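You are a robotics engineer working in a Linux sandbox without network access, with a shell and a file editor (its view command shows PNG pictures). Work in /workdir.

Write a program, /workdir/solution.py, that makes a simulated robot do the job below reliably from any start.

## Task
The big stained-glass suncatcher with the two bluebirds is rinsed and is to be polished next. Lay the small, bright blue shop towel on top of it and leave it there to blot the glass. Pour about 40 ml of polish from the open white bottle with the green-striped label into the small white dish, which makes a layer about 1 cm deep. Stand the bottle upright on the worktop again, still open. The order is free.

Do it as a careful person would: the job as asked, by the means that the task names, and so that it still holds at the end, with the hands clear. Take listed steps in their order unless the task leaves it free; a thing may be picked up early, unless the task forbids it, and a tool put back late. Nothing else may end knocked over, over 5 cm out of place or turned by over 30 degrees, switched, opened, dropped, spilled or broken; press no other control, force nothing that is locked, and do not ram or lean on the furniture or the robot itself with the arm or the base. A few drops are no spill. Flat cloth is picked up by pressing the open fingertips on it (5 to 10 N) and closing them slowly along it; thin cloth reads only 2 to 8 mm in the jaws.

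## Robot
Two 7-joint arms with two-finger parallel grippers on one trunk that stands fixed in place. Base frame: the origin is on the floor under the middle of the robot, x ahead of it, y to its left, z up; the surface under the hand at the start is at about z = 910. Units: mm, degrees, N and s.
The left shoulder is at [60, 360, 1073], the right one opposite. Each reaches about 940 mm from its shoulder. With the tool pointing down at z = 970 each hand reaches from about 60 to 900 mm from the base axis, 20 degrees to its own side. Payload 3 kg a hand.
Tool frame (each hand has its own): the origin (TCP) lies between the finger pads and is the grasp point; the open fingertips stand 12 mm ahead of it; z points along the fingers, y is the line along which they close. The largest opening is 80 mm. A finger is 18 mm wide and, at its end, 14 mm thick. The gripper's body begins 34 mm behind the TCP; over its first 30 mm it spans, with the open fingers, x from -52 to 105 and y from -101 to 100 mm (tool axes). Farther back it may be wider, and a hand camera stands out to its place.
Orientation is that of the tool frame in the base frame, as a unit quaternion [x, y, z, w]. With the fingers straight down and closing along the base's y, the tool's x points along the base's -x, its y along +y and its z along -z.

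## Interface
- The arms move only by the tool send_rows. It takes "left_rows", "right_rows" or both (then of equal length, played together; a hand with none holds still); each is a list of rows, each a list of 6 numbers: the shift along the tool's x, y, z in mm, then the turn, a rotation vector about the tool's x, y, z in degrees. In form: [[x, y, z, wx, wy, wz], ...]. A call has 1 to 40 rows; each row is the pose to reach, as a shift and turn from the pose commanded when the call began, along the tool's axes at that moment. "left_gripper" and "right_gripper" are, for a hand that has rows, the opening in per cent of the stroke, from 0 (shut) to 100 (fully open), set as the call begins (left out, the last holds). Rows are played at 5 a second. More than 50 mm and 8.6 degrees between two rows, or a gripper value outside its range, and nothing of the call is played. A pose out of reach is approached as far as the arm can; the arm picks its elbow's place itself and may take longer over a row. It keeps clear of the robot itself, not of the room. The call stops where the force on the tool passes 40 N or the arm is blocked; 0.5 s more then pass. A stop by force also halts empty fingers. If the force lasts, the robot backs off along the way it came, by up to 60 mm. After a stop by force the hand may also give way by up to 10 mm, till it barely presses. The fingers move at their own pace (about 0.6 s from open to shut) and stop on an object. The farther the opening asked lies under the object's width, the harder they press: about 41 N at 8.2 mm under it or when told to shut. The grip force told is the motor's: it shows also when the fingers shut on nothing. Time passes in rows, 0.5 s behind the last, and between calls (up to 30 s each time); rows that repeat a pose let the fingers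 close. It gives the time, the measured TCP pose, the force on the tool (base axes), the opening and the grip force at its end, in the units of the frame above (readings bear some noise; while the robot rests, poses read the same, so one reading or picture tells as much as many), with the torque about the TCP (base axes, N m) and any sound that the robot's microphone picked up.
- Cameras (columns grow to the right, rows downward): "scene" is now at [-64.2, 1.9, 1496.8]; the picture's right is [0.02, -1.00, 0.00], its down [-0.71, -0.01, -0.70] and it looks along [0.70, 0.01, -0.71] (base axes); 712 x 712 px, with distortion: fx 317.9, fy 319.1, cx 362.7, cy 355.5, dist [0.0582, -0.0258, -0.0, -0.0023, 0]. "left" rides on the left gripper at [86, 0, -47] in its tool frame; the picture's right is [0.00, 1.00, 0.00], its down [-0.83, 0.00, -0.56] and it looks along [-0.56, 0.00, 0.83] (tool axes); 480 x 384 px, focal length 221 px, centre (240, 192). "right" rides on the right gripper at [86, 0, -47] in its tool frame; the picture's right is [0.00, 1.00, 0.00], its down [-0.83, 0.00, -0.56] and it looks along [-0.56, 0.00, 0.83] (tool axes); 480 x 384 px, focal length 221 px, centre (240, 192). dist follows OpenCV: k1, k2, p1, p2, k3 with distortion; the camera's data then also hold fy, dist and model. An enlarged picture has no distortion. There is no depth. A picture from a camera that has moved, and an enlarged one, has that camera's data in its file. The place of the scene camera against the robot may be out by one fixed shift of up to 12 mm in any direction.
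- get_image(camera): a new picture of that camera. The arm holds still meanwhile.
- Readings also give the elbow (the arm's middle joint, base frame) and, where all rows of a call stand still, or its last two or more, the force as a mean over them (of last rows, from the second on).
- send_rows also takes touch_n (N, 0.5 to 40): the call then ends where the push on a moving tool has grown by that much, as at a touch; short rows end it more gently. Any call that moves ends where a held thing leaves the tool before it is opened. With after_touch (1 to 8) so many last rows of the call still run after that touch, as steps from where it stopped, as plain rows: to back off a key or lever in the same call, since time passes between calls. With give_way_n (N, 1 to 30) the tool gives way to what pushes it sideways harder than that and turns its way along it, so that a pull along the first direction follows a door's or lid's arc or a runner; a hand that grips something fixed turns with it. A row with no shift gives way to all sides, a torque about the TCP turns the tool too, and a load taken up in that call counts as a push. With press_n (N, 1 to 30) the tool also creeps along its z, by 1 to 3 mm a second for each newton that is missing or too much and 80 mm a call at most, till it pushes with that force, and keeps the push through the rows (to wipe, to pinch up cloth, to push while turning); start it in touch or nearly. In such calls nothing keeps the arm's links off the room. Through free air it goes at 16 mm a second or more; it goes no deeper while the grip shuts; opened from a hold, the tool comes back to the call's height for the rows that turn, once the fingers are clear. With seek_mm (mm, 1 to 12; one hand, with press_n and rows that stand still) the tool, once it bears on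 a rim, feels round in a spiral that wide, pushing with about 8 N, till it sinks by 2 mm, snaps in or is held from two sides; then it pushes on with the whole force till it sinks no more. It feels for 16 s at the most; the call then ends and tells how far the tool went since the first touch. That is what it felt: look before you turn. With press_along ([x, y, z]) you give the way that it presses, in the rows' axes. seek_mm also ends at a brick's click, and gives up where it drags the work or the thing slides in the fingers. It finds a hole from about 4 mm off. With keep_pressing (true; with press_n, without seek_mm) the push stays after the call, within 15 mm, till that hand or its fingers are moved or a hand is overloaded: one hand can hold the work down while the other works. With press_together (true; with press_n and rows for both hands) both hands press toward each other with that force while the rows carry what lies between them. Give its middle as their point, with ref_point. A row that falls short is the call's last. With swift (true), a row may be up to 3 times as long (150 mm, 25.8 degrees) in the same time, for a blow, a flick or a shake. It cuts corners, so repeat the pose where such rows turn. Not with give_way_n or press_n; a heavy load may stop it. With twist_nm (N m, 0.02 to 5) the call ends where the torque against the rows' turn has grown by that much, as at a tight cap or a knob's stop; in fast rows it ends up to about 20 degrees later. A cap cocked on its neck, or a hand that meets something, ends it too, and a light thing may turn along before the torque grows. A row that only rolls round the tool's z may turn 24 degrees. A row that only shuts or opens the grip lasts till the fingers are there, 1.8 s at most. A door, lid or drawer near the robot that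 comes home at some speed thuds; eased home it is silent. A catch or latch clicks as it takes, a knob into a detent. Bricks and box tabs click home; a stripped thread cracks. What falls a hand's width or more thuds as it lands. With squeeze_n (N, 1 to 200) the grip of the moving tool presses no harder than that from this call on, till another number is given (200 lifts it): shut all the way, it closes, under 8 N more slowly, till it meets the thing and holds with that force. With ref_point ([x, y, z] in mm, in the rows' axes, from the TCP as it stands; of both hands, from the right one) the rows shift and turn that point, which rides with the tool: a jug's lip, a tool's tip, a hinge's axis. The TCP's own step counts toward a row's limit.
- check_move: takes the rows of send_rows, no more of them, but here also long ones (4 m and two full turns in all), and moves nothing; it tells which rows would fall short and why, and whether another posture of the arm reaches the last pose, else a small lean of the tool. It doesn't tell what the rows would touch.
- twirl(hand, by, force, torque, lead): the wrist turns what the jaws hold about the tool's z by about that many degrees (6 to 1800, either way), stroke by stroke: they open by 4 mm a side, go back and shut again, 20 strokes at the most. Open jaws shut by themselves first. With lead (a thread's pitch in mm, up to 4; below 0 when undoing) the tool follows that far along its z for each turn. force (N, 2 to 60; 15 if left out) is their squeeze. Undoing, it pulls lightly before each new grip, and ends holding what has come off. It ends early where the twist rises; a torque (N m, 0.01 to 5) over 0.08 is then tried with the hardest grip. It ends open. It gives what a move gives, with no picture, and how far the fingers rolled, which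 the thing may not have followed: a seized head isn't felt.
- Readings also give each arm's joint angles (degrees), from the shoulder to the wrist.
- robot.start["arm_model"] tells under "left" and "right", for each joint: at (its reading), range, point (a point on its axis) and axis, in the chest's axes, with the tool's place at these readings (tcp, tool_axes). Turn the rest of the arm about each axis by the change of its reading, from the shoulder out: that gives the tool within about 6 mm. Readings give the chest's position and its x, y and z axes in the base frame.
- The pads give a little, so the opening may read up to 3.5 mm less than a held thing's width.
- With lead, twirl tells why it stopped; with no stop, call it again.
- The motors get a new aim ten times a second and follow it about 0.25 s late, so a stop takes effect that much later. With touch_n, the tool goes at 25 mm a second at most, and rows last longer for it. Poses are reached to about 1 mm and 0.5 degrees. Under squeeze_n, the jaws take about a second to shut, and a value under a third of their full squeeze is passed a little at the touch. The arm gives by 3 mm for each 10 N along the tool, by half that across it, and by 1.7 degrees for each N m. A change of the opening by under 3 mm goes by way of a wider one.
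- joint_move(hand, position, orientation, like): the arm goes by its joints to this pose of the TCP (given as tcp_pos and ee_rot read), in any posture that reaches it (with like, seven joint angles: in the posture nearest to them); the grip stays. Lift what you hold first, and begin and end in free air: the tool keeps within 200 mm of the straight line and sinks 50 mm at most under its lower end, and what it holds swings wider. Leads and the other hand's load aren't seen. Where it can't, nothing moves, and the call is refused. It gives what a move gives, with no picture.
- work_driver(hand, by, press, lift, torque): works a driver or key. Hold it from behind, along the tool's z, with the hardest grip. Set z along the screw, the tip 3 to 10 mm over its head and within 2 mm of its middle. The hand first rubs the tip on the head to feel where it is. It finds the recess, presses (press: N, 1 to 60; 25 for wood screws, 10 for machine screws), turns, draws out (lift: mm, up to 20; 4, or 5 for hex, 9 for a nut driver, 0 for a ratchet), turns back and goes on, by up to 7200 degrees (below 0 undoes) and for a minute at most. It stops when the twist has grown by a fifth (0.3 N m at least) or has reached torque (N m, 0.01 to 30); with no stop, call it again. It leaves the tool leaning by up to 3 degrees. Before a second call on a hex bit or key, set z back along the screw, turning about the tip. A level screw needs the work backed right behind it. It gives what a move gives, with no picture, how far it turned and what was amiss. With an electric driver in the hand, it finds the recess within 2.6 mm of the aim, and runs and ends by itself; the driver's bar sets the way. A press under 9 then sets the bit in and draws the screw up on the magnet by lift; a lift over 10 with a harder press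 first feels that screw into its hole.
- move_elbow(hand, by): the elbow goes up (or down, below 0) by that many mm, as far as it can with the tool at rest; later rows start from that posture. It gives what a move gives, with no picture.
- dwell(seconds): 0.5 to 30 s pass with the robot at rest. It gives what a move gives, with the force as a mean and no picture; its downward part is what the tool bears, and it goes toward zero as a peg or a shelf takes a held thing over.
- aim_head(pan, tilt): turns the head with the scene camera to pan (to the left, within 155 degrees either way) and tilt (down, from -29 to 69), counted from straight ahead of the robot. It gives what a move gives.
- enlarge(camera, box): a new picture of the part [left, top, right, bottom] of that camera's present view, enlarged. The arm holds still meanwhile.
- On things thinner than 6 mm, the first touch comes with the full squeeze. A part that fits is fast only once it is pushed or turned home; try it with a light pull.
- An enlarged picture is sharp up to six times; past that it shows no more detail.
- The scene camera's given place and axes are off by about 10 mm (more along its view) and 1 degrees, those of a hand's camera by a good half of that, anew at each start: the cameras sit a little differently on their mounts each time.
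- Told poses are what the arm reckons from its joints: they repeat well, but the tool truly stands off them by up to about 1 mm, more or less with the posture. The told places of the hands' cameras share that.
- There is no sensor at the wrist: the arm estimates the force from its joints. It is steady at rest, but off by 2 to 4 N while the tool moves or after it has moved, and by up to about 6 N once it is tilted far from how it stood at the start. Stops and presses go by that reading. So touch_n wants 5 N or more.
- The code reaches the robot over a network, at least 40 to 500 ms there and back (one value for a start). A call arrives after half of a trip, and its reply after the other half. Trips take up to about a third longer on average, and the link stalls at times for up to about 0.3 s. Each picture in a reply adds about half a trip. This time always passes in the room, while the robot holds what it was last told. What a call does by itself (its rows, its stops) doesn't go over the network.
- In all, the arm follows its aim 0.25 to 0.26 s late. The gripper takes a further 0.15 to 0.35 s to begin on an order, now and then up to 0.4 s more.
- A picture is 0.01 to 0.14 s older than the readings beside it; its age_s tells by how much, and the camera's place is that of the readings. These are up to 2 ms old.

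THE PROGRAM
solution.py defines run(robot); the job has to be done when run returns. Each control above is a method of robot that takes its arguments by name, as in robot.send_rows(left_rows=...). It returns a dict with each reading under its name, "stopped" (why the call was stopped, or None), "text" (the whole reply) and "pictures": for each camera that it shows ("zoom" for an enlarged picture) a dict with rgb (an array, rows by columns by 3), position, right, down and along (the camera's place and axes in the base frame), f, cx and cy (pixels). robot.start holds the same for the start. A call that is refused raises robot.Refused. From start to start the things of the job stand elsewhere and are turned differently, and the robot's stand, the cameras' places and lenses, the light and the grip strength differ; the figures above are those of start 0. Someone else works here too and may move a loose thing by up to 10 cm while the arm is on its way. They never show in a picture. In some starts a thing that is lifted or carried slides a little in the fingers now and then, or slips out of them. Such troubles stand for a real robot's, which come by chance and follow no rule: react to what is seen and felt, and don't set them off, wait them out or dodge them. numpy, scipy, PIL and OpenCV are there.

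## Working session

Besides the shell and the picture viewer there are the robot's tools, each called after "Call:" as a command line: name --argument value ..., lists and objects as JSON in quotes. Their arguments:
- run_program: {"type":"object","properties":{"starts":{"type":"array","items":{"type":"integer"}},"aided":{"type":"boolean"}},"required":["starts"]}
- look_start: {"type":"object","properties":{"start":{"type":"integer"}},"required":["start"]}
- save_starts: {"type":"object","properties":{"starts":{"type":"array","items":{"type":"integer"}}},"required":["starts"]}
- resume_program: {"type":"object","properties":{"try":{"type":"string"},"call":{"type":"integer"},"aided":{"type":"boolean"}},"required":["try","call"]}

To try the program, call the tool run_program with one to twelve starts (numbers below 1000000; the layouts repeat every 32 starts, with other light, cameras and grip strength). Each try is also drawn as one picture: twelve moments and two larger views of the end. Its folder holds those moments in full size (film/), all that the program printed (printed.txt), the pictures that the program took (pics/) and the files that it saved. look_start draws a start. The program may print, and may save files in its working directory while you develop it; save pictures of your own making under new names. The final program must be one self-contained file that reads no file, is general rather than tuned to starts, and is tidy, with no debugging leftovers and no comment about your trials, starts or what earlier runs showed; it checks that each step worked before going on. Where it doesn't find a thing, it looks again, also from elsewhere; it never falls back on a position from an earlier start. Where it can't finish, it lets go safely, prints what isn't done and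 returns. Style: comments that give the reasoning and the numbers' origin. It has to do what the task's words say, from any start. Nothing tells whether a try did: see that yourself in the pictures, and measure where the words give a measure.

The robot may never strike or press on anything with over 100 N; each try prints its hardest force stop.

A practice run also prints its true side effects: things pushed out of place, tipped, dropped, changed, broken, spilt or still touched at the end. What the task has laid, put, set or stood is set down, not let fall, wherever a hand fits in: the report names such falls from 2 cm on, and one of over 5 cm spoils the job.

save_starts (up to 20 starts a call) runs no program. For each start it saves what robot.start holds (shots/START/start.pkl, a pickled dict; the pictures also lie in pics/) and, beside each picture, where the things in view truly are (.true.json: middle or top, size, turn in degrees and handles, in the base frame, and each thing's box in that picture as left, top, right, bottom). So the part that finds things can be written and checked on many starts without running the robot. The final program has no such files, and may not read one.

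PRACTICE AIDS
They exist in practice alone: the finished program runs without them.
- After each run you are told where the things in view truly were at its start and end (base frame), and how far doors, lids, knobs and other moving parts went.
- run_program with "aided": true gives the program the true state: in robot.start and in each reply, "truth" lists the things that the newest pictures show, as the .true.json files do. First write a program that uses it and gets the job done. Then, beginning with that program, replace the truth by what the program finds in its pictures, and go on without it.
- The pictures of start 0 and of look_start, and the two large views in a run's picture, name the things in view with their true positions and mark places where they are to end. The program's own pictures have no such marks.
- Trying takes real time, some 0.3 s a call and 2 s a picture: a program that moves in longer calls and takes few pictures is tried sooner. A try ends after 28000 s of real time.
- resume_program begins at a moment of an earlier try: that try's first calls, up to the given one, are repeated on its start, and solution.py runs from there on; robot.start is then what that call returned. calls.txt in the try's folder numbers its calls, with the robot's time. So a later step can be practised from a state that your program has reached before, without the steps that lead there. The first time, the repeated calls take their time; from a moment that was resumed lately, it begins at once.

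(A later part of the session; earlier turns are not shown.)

```bash
cd /workdir && ls && wc -l src/*.py && cat src/80_pour.py
```

```text
build.py
dbg.py
exp1.py
exp10.py
exp2.py
exp3.py
exp4.py
exp5.py
exp6.py
exp7.py
exp8.py
exp9.py
inj.py
lib0.py
mont.py
off.py
pics
plan0.py
runs
shots
solution.py
src
src_old1
src_old2
src_old3
start0
t1.py
t10.py
t11.py
t12.py
t13.py
t14.py
t15.py
t16.py
t17.py
t18.py
t19.py
t2.py
t20.py
t21.py
t22.py
t23.py
t24.py
t25.py
t26.py
t27.py
t28.py
t29.py
t3.py
t30.py
t31.py
t32.py
t33.py
t34.py
t35.py
t36.py
t37.py
t38.py
t39.py
t4.py
t40.py
t41.py
t42.py
t43.py
t5.py
t6.py
t7.py
t8.py
t9.py
tab.py
v
  203 src/10_base.py
  160 src/20_arm.py
  203 src/30_see.py
  135 src/40_plan.py
   70 src/60_job.py
  130 src/70_towel.py
  326 src/80_pour.py
   32 src/90_run.py
 1259 total


class Pouring:
    """Take the bottle from the side, pour in portions, measuring each, and stand it down again."""

    NAME = "pouring the polish and standing the bottle up again"
    WANTED = 40.0
    ML_PER_MM = 4.0                  # the job says that 40 ml are about 1 cm deep
    FIRST_TILT = 82.0                # gives under 40 ml unless the bottle is over 60 % full
    ML_PER_DEGREE = 7.3              # near level: a surface of about 130 by 48 mm turns about the lip

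    def __init__(self, bench):
        self.bench, self.rig = bench, bench.rig
        self.bottle = self.dish = None
        self.hand = self.grasp = self.pour = None    # the way chosen: a hand and two azimuths
        self.hold = None                             # None while the fingers are open
        self.slide = None                            # neck_slide when the hold last changed
        self.zero = self.zero_fit = None             # the camera's error in it, and its fit at the grip
        self.ring = None                             # pixels of the held bottle's green ring
        self.station = None                          # how many STATIONS the hand has gone down
        self.share = self.tilt = 0.0                 # how far the bottle is along its way
        self.rest = 0.0                              # the share at which it is to stand again
        self.next_tilt = self.FIRST_TILT
        self.poured = 0.0

    # ---- looking

    def look(self):
        """The hand camera's view without the held bottle."""
        place, axes = self.rig.pose(self.hand)
        return self.rig.look(self.hand).hide(place + self.hold.outline() @ axes.T if self.hold else None)

    def sight(self, view, edges, size, middle, half):
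        """Foot of the bottle or the dish near middle, confirmed in a close-up; None if not there.
        Chance edges fit by up to 0.2, a thing in shadow or glare by 0.45 and a plain one by 0.6."""
        # Beyond 750 mm stand the other bottles and bowls, and no arm could pour there.
        places = [place for place, score in standing_places(view, edges, middle, half)
                  if score > 0.15 and place[0] < 750]
        best, best_fit = None, 0.33
        for place in places[:1] + [middle] + places[1:]:
            if best_fit < 0.5 and view.shows(place + size[1] / 2 * UP):
                near = self.rig.close_up(view, outline(place, size[0] + 20, size[1] + 15))
                place, fit = settle(near, edges, place, 10)
                NOTE("sight", view.camera, size, place, round(fit, 2))
                KEEP(self, "sight", near, size=size, place=place, fit=fit)
                if fit > best_fit:
                    best, best_fit = place, fit
        return best

    def sight_bottle(self, view, middle, half):
        return self.sight(view, BOTTLE_EDGES, (BOTTLE_R, BOTTLE_H), middle, half)

    def sight_dish(self, view, middle, half):
        return self.sight(view, DISH_EDGES, (DISH_R, DISH_H), middle, half)

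    def has_enough(self):
        return self.poured > self.WANTED - 4

    def is_done(self):
        """Look for both things, which also shows that the bottle stands upright."""
        middle, spots = np.array([450.0, 300.0, TOP]), ((400, 300), (400, 620), (420, 0))
        self.bottle = self.bench.search("standing bottle", lambda view: self.sight_bottle(view, middle, 550), spots)
        self.dish = self.bench.search("dish", lambda view: self.sight_dish(view, middle, 550), spots)
        return self.has_enough()

    # ---- taking the bottle

    def choose_way(self):
        """Bring a hand to the first station of a way that the robot itself finds free."""
        rig, bench = self.rig, self.bench
        plans = [plan for hand in HANDS for plan in plan_pours(rig.arms, hand, self.bottle, self.dish)]
        tried = []
        for score, hand, grasp, pour, posture in sorted(plans, key=lambda plan: -plan[0]):
            if any(hand == h and pour == p and np.abs(posture - q).max() < 25 for h, p, q in tried):
                continue
            tried.append((hand, pour, posture))
            NOTE("plan", round(score, 2), hand, grasp, pour, posture)
            bench.take_up(hand)
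            self.hand, self.grasp, self.pour = hand, grasp, pour
            way = Hold().whole_way(self.bottle, self.dish, grasp, pour)
            bench.home.discard(hand)
            try:
                rig.swing(hand, *way[0], posture)
                if rig.reachable(hand, way[1:]):
                    return
            except Trouble as why:
                print("Trying another way:", why)
            if len(tried) == 8:
                break
        raise Trouble("no arm has a free way to pour")

    def approach(self, expected, first):
        """Close in on the bottle from the first station on, finding it anew from each. Returns
        its foot, with the open fingers round it."""
        foot = expected
        for number, (back, up) in enumerate(STATIONS[first:], first):
            self.station = number
            self.rig.move(self.hand, Hold().station(foot, self.azimuth(), back, up), mm=12 if up < 50 else 35)
            if back == 0:
                return foot
            foot = self.sight_bottle(self.look(), foot, 130)
            if foot is None or np.linalg.norm(foot - expected) > 30:
                raise Trouble("the bottle is not where it was")

    def take(self, foot):
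        """Centre the fingers, grip and lift. The picture of the bottle gripped but still standing
        is the zero for slides, which cancels the camera's last error of up to 2 mm and 2 degrees;
        more than that is a crooked grip."""
        rig, hand = self.rig, self.hand
        foot, fit = settle(self.look(), MOUTH_EDGES, foot, 10)
        NOTE("last look", foot, fit)
        if fit < 0.4:
            raise Trouble("the bottle is not between the fingers")
        rig.move(hand, Hold().upright(foot, self.azimuth()), mm=5)
        rig.grip(hand, 0)
        self.slide, self.zero_fit = self.measure_slide()
        if self.zero_fit < 0.5:
            raise Trouble("the bottle is not seen in the grip")
        self.zero = self.slide if np.abs(self.slide).max() < 3 else np.zeros(3)
        self.hold = Hold(*(self.slide - self.zero))
        rig.move(hand, self.pose_at(self.share, 0), mm=6)

    def measure_slide(self):
        if self.rig.opening(self.hand) < 20:         # narrower even than the neck
            self.hold = None
            raise Trouble("the bottle is not in the fingers")
        slide, fit = neck_slide(KEEP(self, "hold", self.rig.look(self.hand)), *self.rig.pose(self.hand))
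        NOTE("slide", slide, round(fit, 2), self.rig.opening(self.hand), TRUE(self))
        return slide, fit

    def holds_firmly(self):
        """Bring the hold up to date, and tell whether it is good to go on with. A bottle that
        leans back hides its ring, which halves the fit and leaves the lean unsure."""
        slide, fit = self.measure_slide()
        # Readings scatter by 0.5 mm and 0.5 degrees, which would unsettle the portions.
        if fit > 0.35 and np.abs(slide - self.slide).max() > 1.5:
            self.slide, self.hold = slide, Hold(*(slide - self.zero))
        return fit > 0.8 * self.zero_fit and self.hold.is_firm()

    def stand(self, within=2.0):
        """Lower the upright bottle where it is, and open if it is felt to land within so many mm
        of the worktop. Returns the foot's place; None if the bottle is still held."""
        rig, hand, azimuth = self.rig, self.hand, self.azimuth()
        place, axes = rig.pose(hand)
        foot = place + axes @ self.hold.foot
        rig.move(hand, self.hold.upright(foot, azimuth), deg=2)
        lowest = self.hold.upright(at_height(foot, TOP - 6 + min(self.hold.up, 0)), azimuth)
        # The force reading drifts as the arm moves, so an early touch may be none: go on twice.
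        for retries in (2, 1, 0):
            if not rig.move(hand, lowest, mm=2.5, touch=7):
                break
            place, axes = rig.pose(hand)
            gap = (place + axes @ self.hold.foot)[2] - TOP
            NOTE("down", round(gap, 1), rig.read[hand + "_wrist_force"], TRUE(self))
            if gap < (2.0 if retries else within):
                rig.grip(hand, 100)
                self.hold = None
                return at_height(foot, TOP)
        rig.move(hand, self.pose_at(self.share, 0), mm=6)
        return None

    def secure(self):
        """If the upright bottle has slid too far, stand it down and grip it anew. The hand draws
        back a station first: the bottle may stand 20 mm from where it is thought to."""
        for _ in range(4):
            if self.holds_firmly():
                return
            print("The bottle slid in the fingers; gripping it anew.")
            foot = self.stand()
            if foot is None:
                return
            self.take(self.approach(foot, len(STATIONS) - 2))

    # ---- carrying and pouring

    def azimuth(self):
        return self.grasp + self.share * (self.pour - self.grasp)

    def pose_at(self, share, tilt):
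        if tilt > 0:
            return self.hold.tilted(self.dish, self.pour, tilt)
        return self.hold.carried(self.bottle, self.dish, self.grasp, self.pour, np.array(share))

    def carry_to(self, goal):
        """In legs of about 70 mm, so that a bottle that has slipped is not dragged far."""
        places = [self.pose_at(share, 0)[0] for share in np.linspace(self.share, goal, 9)]
        legs = int(np.linalg.norm(np.diff(places, axis=0), axis=1).sum() / 70) + 1
        for share in np.linspace(self.share, goal, legs + 1)[1:]:
            self.secure()
            if goal == 1:
                self.watch_dish()
            shares, self.share = np.linspace(self.share, share, 4)[1:], share
            self.rig.move(self.hand, *[self.pose_at(s, 0) for s in shares], mm=12, deg=4)

    def tilt_to(self, tilt, step=3.0):
        tilts = np.linspace(self.tilt, tilt, int(abs(tilt - self.tilt) / step) + 2)[1:]
        self.tilt = tilt
        self.rig.move(self.hand, *[self.pose_at(1, t) for t in tilts], mm=15)

    def watch_dish(self):
        """The arm or the bottle may hide the dish on the way; it is found for sure before a pour."""
        seen = self.sight_dish(self.rig.look("scene"), self.dish, 130)
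        if seen is None:
            seen = self.sight_dish(self.look(), self.dish, 130)
        if seen is not None:
            self.follow_dish(seen)

    def follow_dish(self, seen):
        moved, self.dish = np.linalg.norm(seen - self.dish), seen
        if moved > 30:
            self.rest = self.share                   # the way back may now lead through the dish
            raise Trouble("the dish is not where it was")

    def dish_is_below(self):
        """A last look before the flow. Half of the rim is in the picture and fits by about 0.3."""
        view = KEEP(self, "below", self.look())
        score = edge_scores(view, colour_maps(view), BELOW_EDGES, self.dish[None], UP, 2.0)[0]
        NOTE("below", round(score, 2))
        return score > 0.13

    def gauge(self):
        """Draw back, find the dish exactly, and read how many ml it holds."""
        self.tilt_to(LOOK_TILT)
        self.rig.call("dwell", seconds=2.0)          # for the ripples to die
        if not self.holds_firmly():
            self.tilt_to(0)
            self.secure()
            self.tilt_to(LOOK_TILT)
        view = KEEP(self, "gauge", self.look())
        self.ring = ring_pixels(view)
        seen = self.sight_dish(view, self.dish, 130)
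        if seen is None:
            raise Trouble("the dish is not in sight")
        near = KEEP(self, "near", self.rig.close_up(view, outline(seen, DISH_R + 8, DISH_H)))
        rim, fit = settle(near, RIM_EDGES, seen, 4)
        self.follow_dish(rim if fit > 0.25 else seen)
        self.poured = max(polish_depth(near, self.dish), 0) * self.ML_PER_MM
        NOTE("GAUGE", round(self.poured, 1))

    def ring_stays(self):
        """Whether the ring is where the last picture had it. A quarter of its pixels change when
        the bottle turns by about a degree."""
        before, self.ring = self.ring, ring_pixels(KEEP(self, "ring", self.look()))
        NOTE("ring", round((self.ring & before).sum() / (before.sum() + 1), 2))
        return (self.ring & before).sum() > 0.75 * before.sum()

    def let_flow(self):
        """Tilt slowly, or the polish would slop out, and give the flow 8 s to end. A bottle that
        has turned in the fingers might give far too much, so this then breaks off (False)."""
        end = np.inf
        while self.ring_stays():
            if self.rig.read["t"] > end:
                return True
            if self.tilt < self.next_tilt:
                self.tilt_to(min(self.tilt + 4, self.next_tilt), step=0.7)
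                end = self.rig.read["t"] + 8 if self.tilt == self.next_tilt else np.inf
            else:
                self.rig.call("dwell", seconds=0.6)
        return False

    def dose(self):
        """At a given tilt the flow ends by itself once the level inside has sunk to the neck, so
        a portion is set by its tilt. Each is 30 ml at most, as the first few ml do not show."""
        self.gauge()
        for _ in range(15):
            if self.has_enough():
                return
            self.check_supply()
            self.tilt_to(self.FIRST_TILT - 10)
            if not self.dish_is_below():
                self.gauge()
            before, hold = self.poured, self.hold
            self.tilt_to(max(self.next_tilt - 12, self.FIRST_TILT - 10))
            steady = self.let_flow()
            NOTE("GAUGE at", round(self.next_tilt, 1), steady)
            self.gauge()
            if steady and self.hold is hold and not self.has_enough():      # else that tilt is due again
                least = 0.8 if self.poured < before + 1 else 0.1
                self.next_tilt += np.clip((self.WANTED - self.poured) / self.ML_PER_DEGREE, least, 4.5)

    def check_supply(self):
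        if self.next_tilt > MOST_TILT:
            raise Trouble(f"the bottle gives no more; the dish holds about {self.poured:.0f} ml")

    # ---- putting it back

    def put_back(self):
        """Stand the bottle where it stood; if the worktop is not felt there, further along its
        way; and at last wherever it lands, which is better than holding on."""
        if self.tilt > 0:
            self.tilt_to(0)
        for share, within in ((self.rest, 2.0), (0.5, 2.0), (0.0, np.inf)):
            if share != self.share:
                self.carry_to(share)
            self.holds_firmly()
            if self.stand(within) is not None:
                return
        raise Trouble("no place was found to stand the bottle")

    def withdraw(self):
        """Put the bottle down, draw the open fingers off it level, and rise as they came. They
        first go up by 10 mm, which takes the gripper's body over the height of the dish's rim."""
        rig, hand = self.rig, self.hand
        if self.hold:
            self.put_back()
        if self.station is not None:
            rig.grip(hand, 100)
            place, axes = rig.pose(hand)
            back, up = STATIONS[0]
            lifted = clear = place + 10 * UP
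            if self.tilt == 0:
                clear = lifted - (back - STATIONS[self.station][0]) * heading(self.azimuth())
            self.station = None
            rig.move(hand, (lifted, axes), (clear, axes), mm=15)
            rig.move(hand, (at_height(clear, TOP + GRIP_H + up), axes))

    def attempt(self):
        self.check_supply()
        self.share = self.tilt = self.rest = 0.0
        self.choose_way()
        self.rig.grip(self.hand, 100)
        self.bottle = self.approach(self.bottle, 0)
        self.take(self.bottle)
        self.carry_to(1.0)
        self.secure()
        self.dose()
```

```bash
cd /workdir && cat runs/029_start170/printed.txt && sed -n 95,220p runs/029_start170/calls.txt | cut -c1-220
```

```text
The bottle slid in the fingers; gripping it anew.
While pouring the polish and standing the bottle up again: the right hand did not reach its pose.
While pouring the polish and standing the bottle up again: the right hand did not reach its pose.
While pouring the polish and standing the bottle up again: the right hand did not reach its pose.
While pouring the polish and standing the bottle up again: the right hand did not reach its pose.
While pouring the polish and standing the bottle up again: the right hand did not reach its pose.
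While pouring the polish and standing the bottle up again: the right hand did not reach its pose.
NOT DONE: pouring the polish and standing the bottle up again
While laying the towel on the suncatcher: joint_move was refused (it found no way there; nothing moved).
While laying the towel on the suncatcher: joint_move was refused (it found no way there; nothing moved).
While laying the towel on the suncatcher: joint_move was refused (it found no way there; nothing moved).
While laying the towel on the suncatcher: joint_move was refused (it found no way there; nothing moved).
While laying the towel on the suncatcher: joint_move was refused (it found no way there; nothing moved).
While laying the towel on the suncatcher: joint_move was refused (it found no way there; nothing moved).
NOT DONE: laying the towel on the suncatcher
The dish holds about 0 ml.
While parking: joint_move was refused (it found no way there; nothing moved).
95 146.8 s send_rows
96 146.9 s get_image
97 152.0 s send_rows
98 154.7 s dwell
99 154.9 s get_image
100 156.9 s get_image
101 157.4 s enlarge
102 157.8 s enlarge
103 161.7 s send_rows
104 161.9 s get_image
105 162.9 s send_rows
106 163.0 s get_image
107 165.1 s send_rows
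108 165.3 s get_image
109 167.3 s send_rows
110 167.5 s get_image
111 168.9 s send_rows
112 169.1 s get_image
113 170.5 s dwell
114 170.8 s get_image
115 172.2 s dwell
116 172.3 s get_image
117 173.8 s dwell
118 174.0 s get_image
119 175.4 s dwell
120 175.6 s get_image
121 177.1 s dwell
122 177.3 s get_image
123 181.7 s send_rows
124 184.4 s dwell
125 184.7 s get_image
126 187.3 s get_image
127 187.8 s enlarge
128 188.2 s enlarge
129 192.0 s send_rows
130 192.2 s get_image
131 193.2 s send_rows
132 193.4 s get_image
133 197.5 s send_rows
134 200.2 s dwell
135 200.4 s get_image
136 205.3 s send_rows
137 205.5 s get_image
138 208.5 s send_rows
139 211.7 s send_rows
140 214.0 s send_rows
141 215.5 s send_rows
142 215.7 s get_image
143 216.2 s enlarge
144 217.8 s send_rows
145 218.0 s get_image
146 219.1 s send_rows
147 221.4 s send_rows
148 221.6 s get_image
149 225.3 s send_rows
150 225.6 s get_image
151 230.6 s send_rows
152 230.8 s get_image
153 231.4 s enlarge
154 231.8 s enlarge
155 233.0 s send_rows
156 233.5 s get_image
157 236.8 s send_rows
158 237.2 s get_image
159 240.6 s send_rows
160 241.1 s get_image
161 244.6 s send_rows
162 245.2 s get_image
163 248.8 s send_rows
164 249.2 s get_image
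165 252.7 s send_rows
```

```bash
cd /workdir && cat src/10_base.py src/20_arm.py
```

```text
"""Blot the suncatcher with the towel, and pour 40 ml of polish into the dish.

There is no depth, so things are placed by where they stand: on the worktop, or on the suncatcher.
The cameras' mounts are first measured against the speckles of the granite. The towel is found by
its colour, pinched and draped over the glass. The bottle and the dish are found by fitting their
round edges; the bottle is gripped from the side, carried low and tilted in portions, and the depth
in the dish is read after each. Every thing is sighted again just before it is touched, the grip is
checked on the way, and each task is repeated until a fresh look shows it done.
"""
import cv2
import numpy as np
from scipy.ndimage import gaussian_filter1d
from scipy.optimize import least_squares, minimize
from scipy.spatial.transform import Rotation

# Units are mm, degrees and N; places are in the base frame unless said otherwise.
TOP = 910.0                      # the worktop, from the job's description
UP = np.array([0.0, 0.0, 1.0])
HANDS = ("left", "right")


class Trouble(Exception):
    """A step did not work; the text says which."""


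# ---------------------------------------------------------------- geometry

def unit(v):
    return v / np.linalg.norm(v, axis=-1, keepdims=True)


def at_height(xy, z):
    xy = np.asarray(xy, float)[..., :2]
    return np.concatenate([xy, np.broadcast_to(z, xy.shape[:-1])[..., None]], -1)


def heading(azimuth):
    a = np.radians(azimuth)
    return np.stack([np.cos(a), np.sin(a), 0 * a], -1)


def azimuth_of(v):
    return np.degrees(np.arctan2(v[..., 1], v[..., 0]))


def wrap(angle):
    return (angle + 180) % 360 - 180


def tool_axes(azimuth, pitch):
    """Tool axes (columns): fingers point along the azimuth, pitch degrees below level, and
    close level. The camera rides above them and looks 34 degrees more steeply."""
    azimuth, pitch = np.broadcast_arrays(azimuth, pitch)
    p = np.radians(pitch)[..., None]
    x = heading(azimuth) * np.sin(p) + UP * np.cos(p)
    z = heading(azimuth) * np.cos(p) - UP * np.sin(p)
    return np.stack([x, np.cross(z, x), z], -1)


def turn(rotvec):
    return Rotation.from_rotvec(rotvec, degrees=True).as_matrix()


def turn_between(a, b):
    """Rotation vector from axes a to axes b, in a's axes."""
    return Rotation.from_matrix(a.T @ b).as_rotvec(degrees=True)


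def straight(start, end, mm, deg):
    """Poses (place, axes) on the straight way from start to end, in steps of at most mm and deg."""
    w = turn_between(start[1], end[1])
    n = int(np.ceil(max(np.linalg.norm(end[0] - start[0]) / mm, np.linalg.norm(w) / deg, 1)))
    return [(start[0] + (end[0] - start[0]) * k / n, start[1] @ turn(w * k / n))
            for k in range(1, n + 1)]


def circle(radius, n=48):
    return radius * heading(np.arange(n) * 360 / n)


# ---------------------------------------------------------------- cameras

class View:
    """A picture with its camera. fix is the mount's error: shift and turn in camera axes."""

    def __init__(self, picture, camera, fix=np.zeros(6)):
        self.picture, self.camera = picture, camera
        self.rgb = picture["rgb"].astype(np.float32)
        told = np.column_stack([picture[k] for k in ("right", "down", "along")])
        self.told = np.array(picture["position"], float), Rotation.from_matrix(told).as_matrix()
        self.matrix = np.array([[picture["f"], 0, picture["cx"]],
                                [0, picture.get("fy", picture["f"]), picture["cy"]], [0, 0, 1]])
        self.dist = np.array(picture.get("dist", np.zeros(5)), float)
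        self.hidden = None
        self.mount(fix)

    def mount(self, fix):
        place, axes = self.told
        self.place, self.axes = place + axes @ fix[:3], axes @ turn(fix[3:])
        return self

    def hide(self, points):
        """Blank (as NaN) the outline of a thing in the foreground, given by points on it."""
        self.hidden = points
        if points is not None:
            outline = cv2.convexHull(np.round(self.project(points)).astype(np.int32))
            self.rgb[cv2.fillConvexPoly(np.zeros(self.rgb.shape[:2], np.uint8), outline, 1) > 0] = np.nan
        return self

    def depth(self, points):
        return (points - self.place) @ self.axes[:, 2]

    def project(self, points):
        """Pixels of points; those behind or far beside the camera land outside the picture."""
        d = (points - self.place) @ self.axes
        xy = d[..., :2] / np.maximum(d[..., 2:], 1e-3)
        x, y = np.moveaxis(np.clip(xy, -20, 20), -1, 0)
        if self.dist.any():
            k1, k2, p1, p2, k3 = self.dist
            r2 = np.minimum(x * x + y * y, 2.5)      # the lens model holds only inside the picture
            g = 1 + r2 * (k1 + r2 * (k2 + r2 * k3))
            x, y = (x * g + 2 * p1 * x * y + p2 * (r2 + 2 * x * x),
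                    y * g + 2 * p2 * x * y + p1 * (r2 + 2 * y * y))
        return np.stack([x, y], -1) * self.matrix.diagonal()[:2] + self.matrix[:2, 2]

    def on_plane(self, pixels, z):
        """Where the rays of these pixels meet the level plane at z."""
        xy = cv2.undistortPoints(np.array(pixels, float).reshape(-1, 1, 2), self.matrix, self.dist)
        rays = np.c_[xy[:, 0], np.ones(len(xy))] @ self.axes.T
        points = self.place + rays * (z - self.place[2]) / rays[:, 2:]
        return points.reshape(np.shape(pixels)[:-1] + (3,))

    def shows(self, points, border=0):
        uv = self.project(points)
        return ((uv >= border) & (uv <= np.array(self.rgb.shape[1::-1]) - 1 - border)).all(-1)

    def sample(self, image, points):
        """Values of an image of this view at a 2D array of points; NaN outside the picture."""
        uv = self.project(points).astype(np.float32)
        return cv2.remap(image, uv, None, cv2.INTER_LINEAR, borderValue=(np.nan,) * 3)


def level_grid(middle, half, step, z):
    """Square of points on a level plane: rows run along x, columns along y."""
    steps = np.arange(-half, half + step / 2, step)
    return at_height(np.stack(np.meshgrid(steps, steps, indexing="ij"), -1) + middle[:2], z)


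def match_worktop(a, b, middle):
    """Pixel pairs of two views that show the same speckles of the granite near middle."""
    grid = level_grid(middle, 240, 1.0, TOP)
    maps = []
    for view in (a, b):
        grey = view.sample(np.log(view.rgb.mean(2) + 10), grid)
        seen = np.isfinite(grey)
        grey = np.where(seen, grey, 0).astype(np.float32)
        # Speckles are 2 to 8 mm wide; the band pass drops grain, shading and glare.
        maps.append((cv2.GaussianBlur(grey, None, 1.2) - cv2.GaussianBlur(grey, None, 5), seen))
    (first, seen_a), (second, seen_b) = maps
    half, reach = 20, 45             # reach covers the stated mount errors at this distance
    pairs = []
    for i in range(half + reach, len(grid) - half - reach, 30):
        for j in range(half + reach, len(grid) - half - reach, 30):
            patch = np.s_[i - half:i + half + 1, j - half:j + half + 1]
            if not (seen_a[patch].all() and seen_b[patch].all()):
                continue
            area = second[i - half - reach:i + half + reach + 1, j - half - reach:j + half + reach + 1]
            fit = cv2.matchTemplate(area, first[patch], cv2.TM_CCOEFF_NORMED)
            r, c = np.unravel_index(fit.argmax(), fit.shape)
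            if fit[r, c] > 0.6 and 0 < min(r, c) and max(r, c) < 2 * reach:
                shift = [r + peak_offset(fit[r - 1:r + 2, c]), c + peak_offset(fit[r, c - 1:c + 2])]
                pairs.append([grid[i, j], grid[i, j] + np.r_[np.array(shift) - reach, 0]])
    pairs = np.array(pairs).reshape(-1, 2, 3)
    return a.project(pairs[:, 0]), b.project(pairs[:, 1])


def peak_offset(three):
    """Place of a parabola's peak through three values, from the middle one."""
    return 0.5 * (three[0] - three[2]) / min(three[0] - 2 * three[1] + three[2], -1e-9)


def fit_mounts(hand_views, scene_view, middle):
    """Mount errors (hand camera, scene camera) that make all views agree on the granite."""
    views = hand_views + [scene_view]
    links = [(a, b, *match_worktop(a, b, middle)) for k, a in enumerate(views) for b in views[k + 1:]]
    links = [link for link in links if len(link[2]) >= 6]
    if sum(b is not scene_view for _, b, _, _ in links) < 3:
        raise Trouble("the hand camera's views of the worktop do not match")
    spread = np.repeat([5, 0.6, 12, 1.0], 3)         # the stated sizes of the mount errors

    def misfit(fix):
        for view in views:
            view.mount(fix[6:] if view is scene_view else fix[:6])
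        gaps = [(b.project(a.on_plane(pa, TOP)) - pb).ravel() for a, b, pa, pb in links]
        return np.concatenate(gaps + [0.3 * fix / spread])

    # Matches are good to about 0.3 pixels; the robust losses drop the false ones.
    fix = least_squares(misfit, np.zeros(12), loss="soft_l1", f_scale=0.3, x_scale=spread).x
    fix = least_squares(misfit, fix, loss="cauchy", f_scale=0.3, x_scale=spread).x
    if np.median(np.abs(misfit(fix))) > 1.0:
        raise Trouble("the cameras do not agree on the worktop")
    return fix[:6], fix[6:]


# ---------------------------------------------------------------- the arms

class Arm:
    """Kinematics of one arm, for many postures at once (q has one posture per row)."""

    def __init__(self, start, hand):
        model, chest = start["arm_model"][hand], np.array(start["chest position"])
        self.side = 1 if hand == "left" else -1
        self.zero = np.array(model["at"])
        self.low, self.high = np.array(model["range"]).T
        self.points, self.axes = np.array(model["point"]) + chest, unit(np.array(model["axis"]))
        self.tcp = np.array(model["tcp"]) + chest
        self.tool = Rotation.from_matrix(np.array(model["tool_axes"]).T).as_matrix()
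        self.cross = np.array([np.cross(np.eye(3), a) for a in self.axes])
        self.shoulder = self.points[0]

    def forward(self, q):
        """TCP, tool axes, and each joint's point and axis."""
        rot, shift = np.tile(np.eye(3), (len(q), 1, 1)), np.zeros((len(q), 3))
        points, axes = np.empty((2, len(q), 7, 3))
        angles = np.radians(q - self.zero)[:, :, None, None]
        for i, k in enumerate(self.cross):
            points[:, i], axes[:, i] = rot @ self.points[i] + shift, rot @ self.axes[i]
            rot = rot @ (np.eye(3) + np.sin(angles[:, i]) * k + (1 - np.cos(angles[:, i])) * (k @ k))
            shift = points[:, i] - rot @ self.points[i]
        return rot @ self.tcp + shift, rot @ self.tool, points, axes

    def follow(self, q, place, tool, rounds=4):
        """Postures that reach a pose with the least joint motion from q, which is how the arm
        follows rows, and whether they reach it (to 1.5 mm and 0.3 degrees)."""
        for _ in range(rounds):
            tcp, now, points, axes = self.forward(q)
            error = np.c_[(place - tcp) / 300, Rotation.from_matrix(tool @ now.swapaxes(1, 2)).as_rotvec()]
            jt = np.concatenate([np.cross(axes, tcp[:, None] - points) / 300, axes], 2)
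            step = (jt @ np.linalg.solve(jt.swapaxes(1, 2) @ jt + 1e-3 * np.eye(6), error[..., None]))[..., 0]
            step *= np.minimum(1, 0.35 / (np.abs(step).max(1, keepdims=True) + 1e-9))
            q = np.clip(q + np.degrees(step), self.low, self.high)
        return q, np.abs(error).max(1) < 5e-3

    def seed(self, place, azimuth, swivel):
        """Rough elbow-up postures for a tool that points down at place, camera toward azimuth."""
        reach = azimuth_of(place - self.shoulder)
        roll = (self.side * (azimuth + 180 - reach) - self.low[6]) % 360 + self.low[6]
        q = np.broadcast_arrays(-self.side * reach - swivel, 0, swivel, 120, 0, 60, roll)
        return np.clip(np.column_stack([np.atleast_1d(j) for j in q]), self.low, self.high)

    def posture(self, place, azimuth, pitch):
        """Pose and plain elbow-up posture for a tool that points more or less down."""
        axes = tool_axes(azimuth, pitch)
        return place, axes, self.follow(self.seed(place, azimuth, 0), place, axes, 30)[0]

    def joint_room(self, q):
        return np.minimum(q - self.low, self.high - q).min(1)

    # Balls round the shoulder and column (4), upper arm and elbow (3), forearm and wrist (5) and
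    # hand (3). Joint housings bulge by about 130 mm along their axes.
    RADII = np.array([65, 65, 75, 80, 70, 65, 65, 80, 60, 60, 55, 60, 45, 45, 25.0])

    def balls(self, q):
        tcp, tool, points, axes = self.forward(q)
        shoulder, elbow, wrist = points[:, 1], points[:, 3], points[:, 4]
        x, y, z = np.moveaxis(tool, -1, 0)
        return np.stack([
            shoulder + 65 * axes[:, 1], shoulder - 65 * axes[:, 1], shoulder - 120 * UP, shoulder - 240 * UP,
            (shoulder + points[:, 2]) / 2, elbow + 55 * axes[:, 3], elbow - 55 * axes[:, 3],
            (elbow + wrist) / 2, wrist + 70 * axes[:, 5], wrist - 70 * axes[:, 5], tcp - 237 * z, tcp - 147 * z,
            tcp - 67 * z + 65 * y, tcp - 67 * z - 65 * y, tcp - 47 * z + 86 * x], 1)


def gap_between(balls, radii, others, other_radii):
    """Smallest gap, per posture, between two sets of balls."""
    apart = np.linalg.norm(balls[:, :, None] - others[:, None], axis=-1)
    return (apart - radii[:, None] - other_radii).min((1, 2))


class Rig:
    """The robot, with poses in the base frame and pictures as corrected Views."""

    def __init__(self, robot):
        self.robot, self.read = robot, dict(robot.start)
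        self.arms = {hand: Arm(robot.start, hand) for hand in HANDS}
        self.fix = {camera: np.zeros(6) for camera in HANDS + ("scene",)}

    def call(self, name, **arguments):
        try:
            reply = getattr(self.robot, name)(**arguments)
        except self.robot.Refused as why:
            raise Trouble(f"{name} was refused ({why})") from why
        self.read.update(reply)
        return reply

    def pose(self, hand):
        return (np.array(self.read[hand + "_tcp_pos"]),
                Rotation.from_quat(self.read[hand + "_ee_rot"]).as_matrix())

    def joints(self, hand):
        return np.array([self.read[hand + "_joint angles"]])

    def opening(self, hand):
        return self.read[hand + "_opening"]

    def rows(self, hand, poses):
        place, axes = self.pose(hand)
        return [np.r_[axes.T @ (p - place), turn_between(axes, a)].tolist() for p, a in poses]

    def reachable(self, hand, poses):
        reply = self.call("check_move", **{hand + "_rows": self.rows(hand, poses)})
        return "fall short" not in reply["text"]

    def move(self, hand, *poses, mm=40, deg=7, grip=None, touch=None):
        """Go through the poses in straight lines, at mm and deg per row. With touch (N) the move
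        may end early, and tells whether it did; any other stop is a Trouble."""
        way = [self.pose(hand)]
        for pose in poses:
            way += straight(way[-1], pose, mm, deg)
        extra = {} if grip is None else {hand + "_gripper": grip}
        if touch:
            extra["touch_n"] = touch
        for k in range(1, len(way), 40):
            stopped = self.call("send_rows", **{hand + "_rows": self.rows(hand, way[k:k + 40])}, **extra)["stopped"]
            if stopped and touch:
                return True
            if stopped:
                raise Trouble(f"the {hand} arm was stopped ({stopped})")
        place, axes = self.pose(hand)
        if np.linalg.norm(place - way[-1][0]) > 8 or np.linalg.norm(turn_between(axes, way[-1][1])) > 3:
            raise Trouble(f"the {hand} hand did not reach its pose")
        return False

    def shift(self, hand, by, **how):
        place, axes = self.pose(hand)
        return self.move(hand, (place + by, axes), **how)

    def swing(self, hand, place, axes, posture):
        """Go to a pose by the joints, in the posture given."""
        reply = self.call("joint_move", hand=hand, position=place.tolist(), like=np.ravel(posture).tolist(),
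                          orientation=Rotation.from_matrix(axes).as_quat().tolist())
        if reply["stopped"] or np.linalg.norm(self.pose(hand)[0] - place) > 8:
            raise Trouble(f"the {hand} arm did not reach its posture ({reply['stopped']})")

    def grip(self, hand, percent):
        # 1.2 s of rows cover the gripper's delay and stroke.
        self.call("send_rows", **{hand + "_rows": [[0] * 6] * 6, hand + "_gripper": percent})

    def look(self, camera):
        return View(self.call("get_image", camera=camera)["pictures"][camera], camera, self.fix[camera])

    def close_up(self, view, points):
        """Enlarged picture round the points; the camera must not have moved since the view."""
        uv = view.project(points).reshape(-1, 2)
        size = np.array(view.rgb.shape[1::-1])
        low = np.clip(np.floor(uv.min(0)), 0, size - 40)
        high = np.clip(np.ceil(uv.max(0)), low + 40, size)
        picture = self.call("enlarge", camera=view.camera, box=[int(v) for v in (*low, *high)])["pictures"]["zoom"]
        return View(picture, view.camera, self.fix[view.camera]).hide(view.hidden)


# Where a hand's camera sits and looks, in tool axes, from the robot's description.
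CAMERA_AT, CAMERA_ALONG = np.array([86.0, 0.0, -47.0]), np.array([-0.562, 0.0, 0.827])
```

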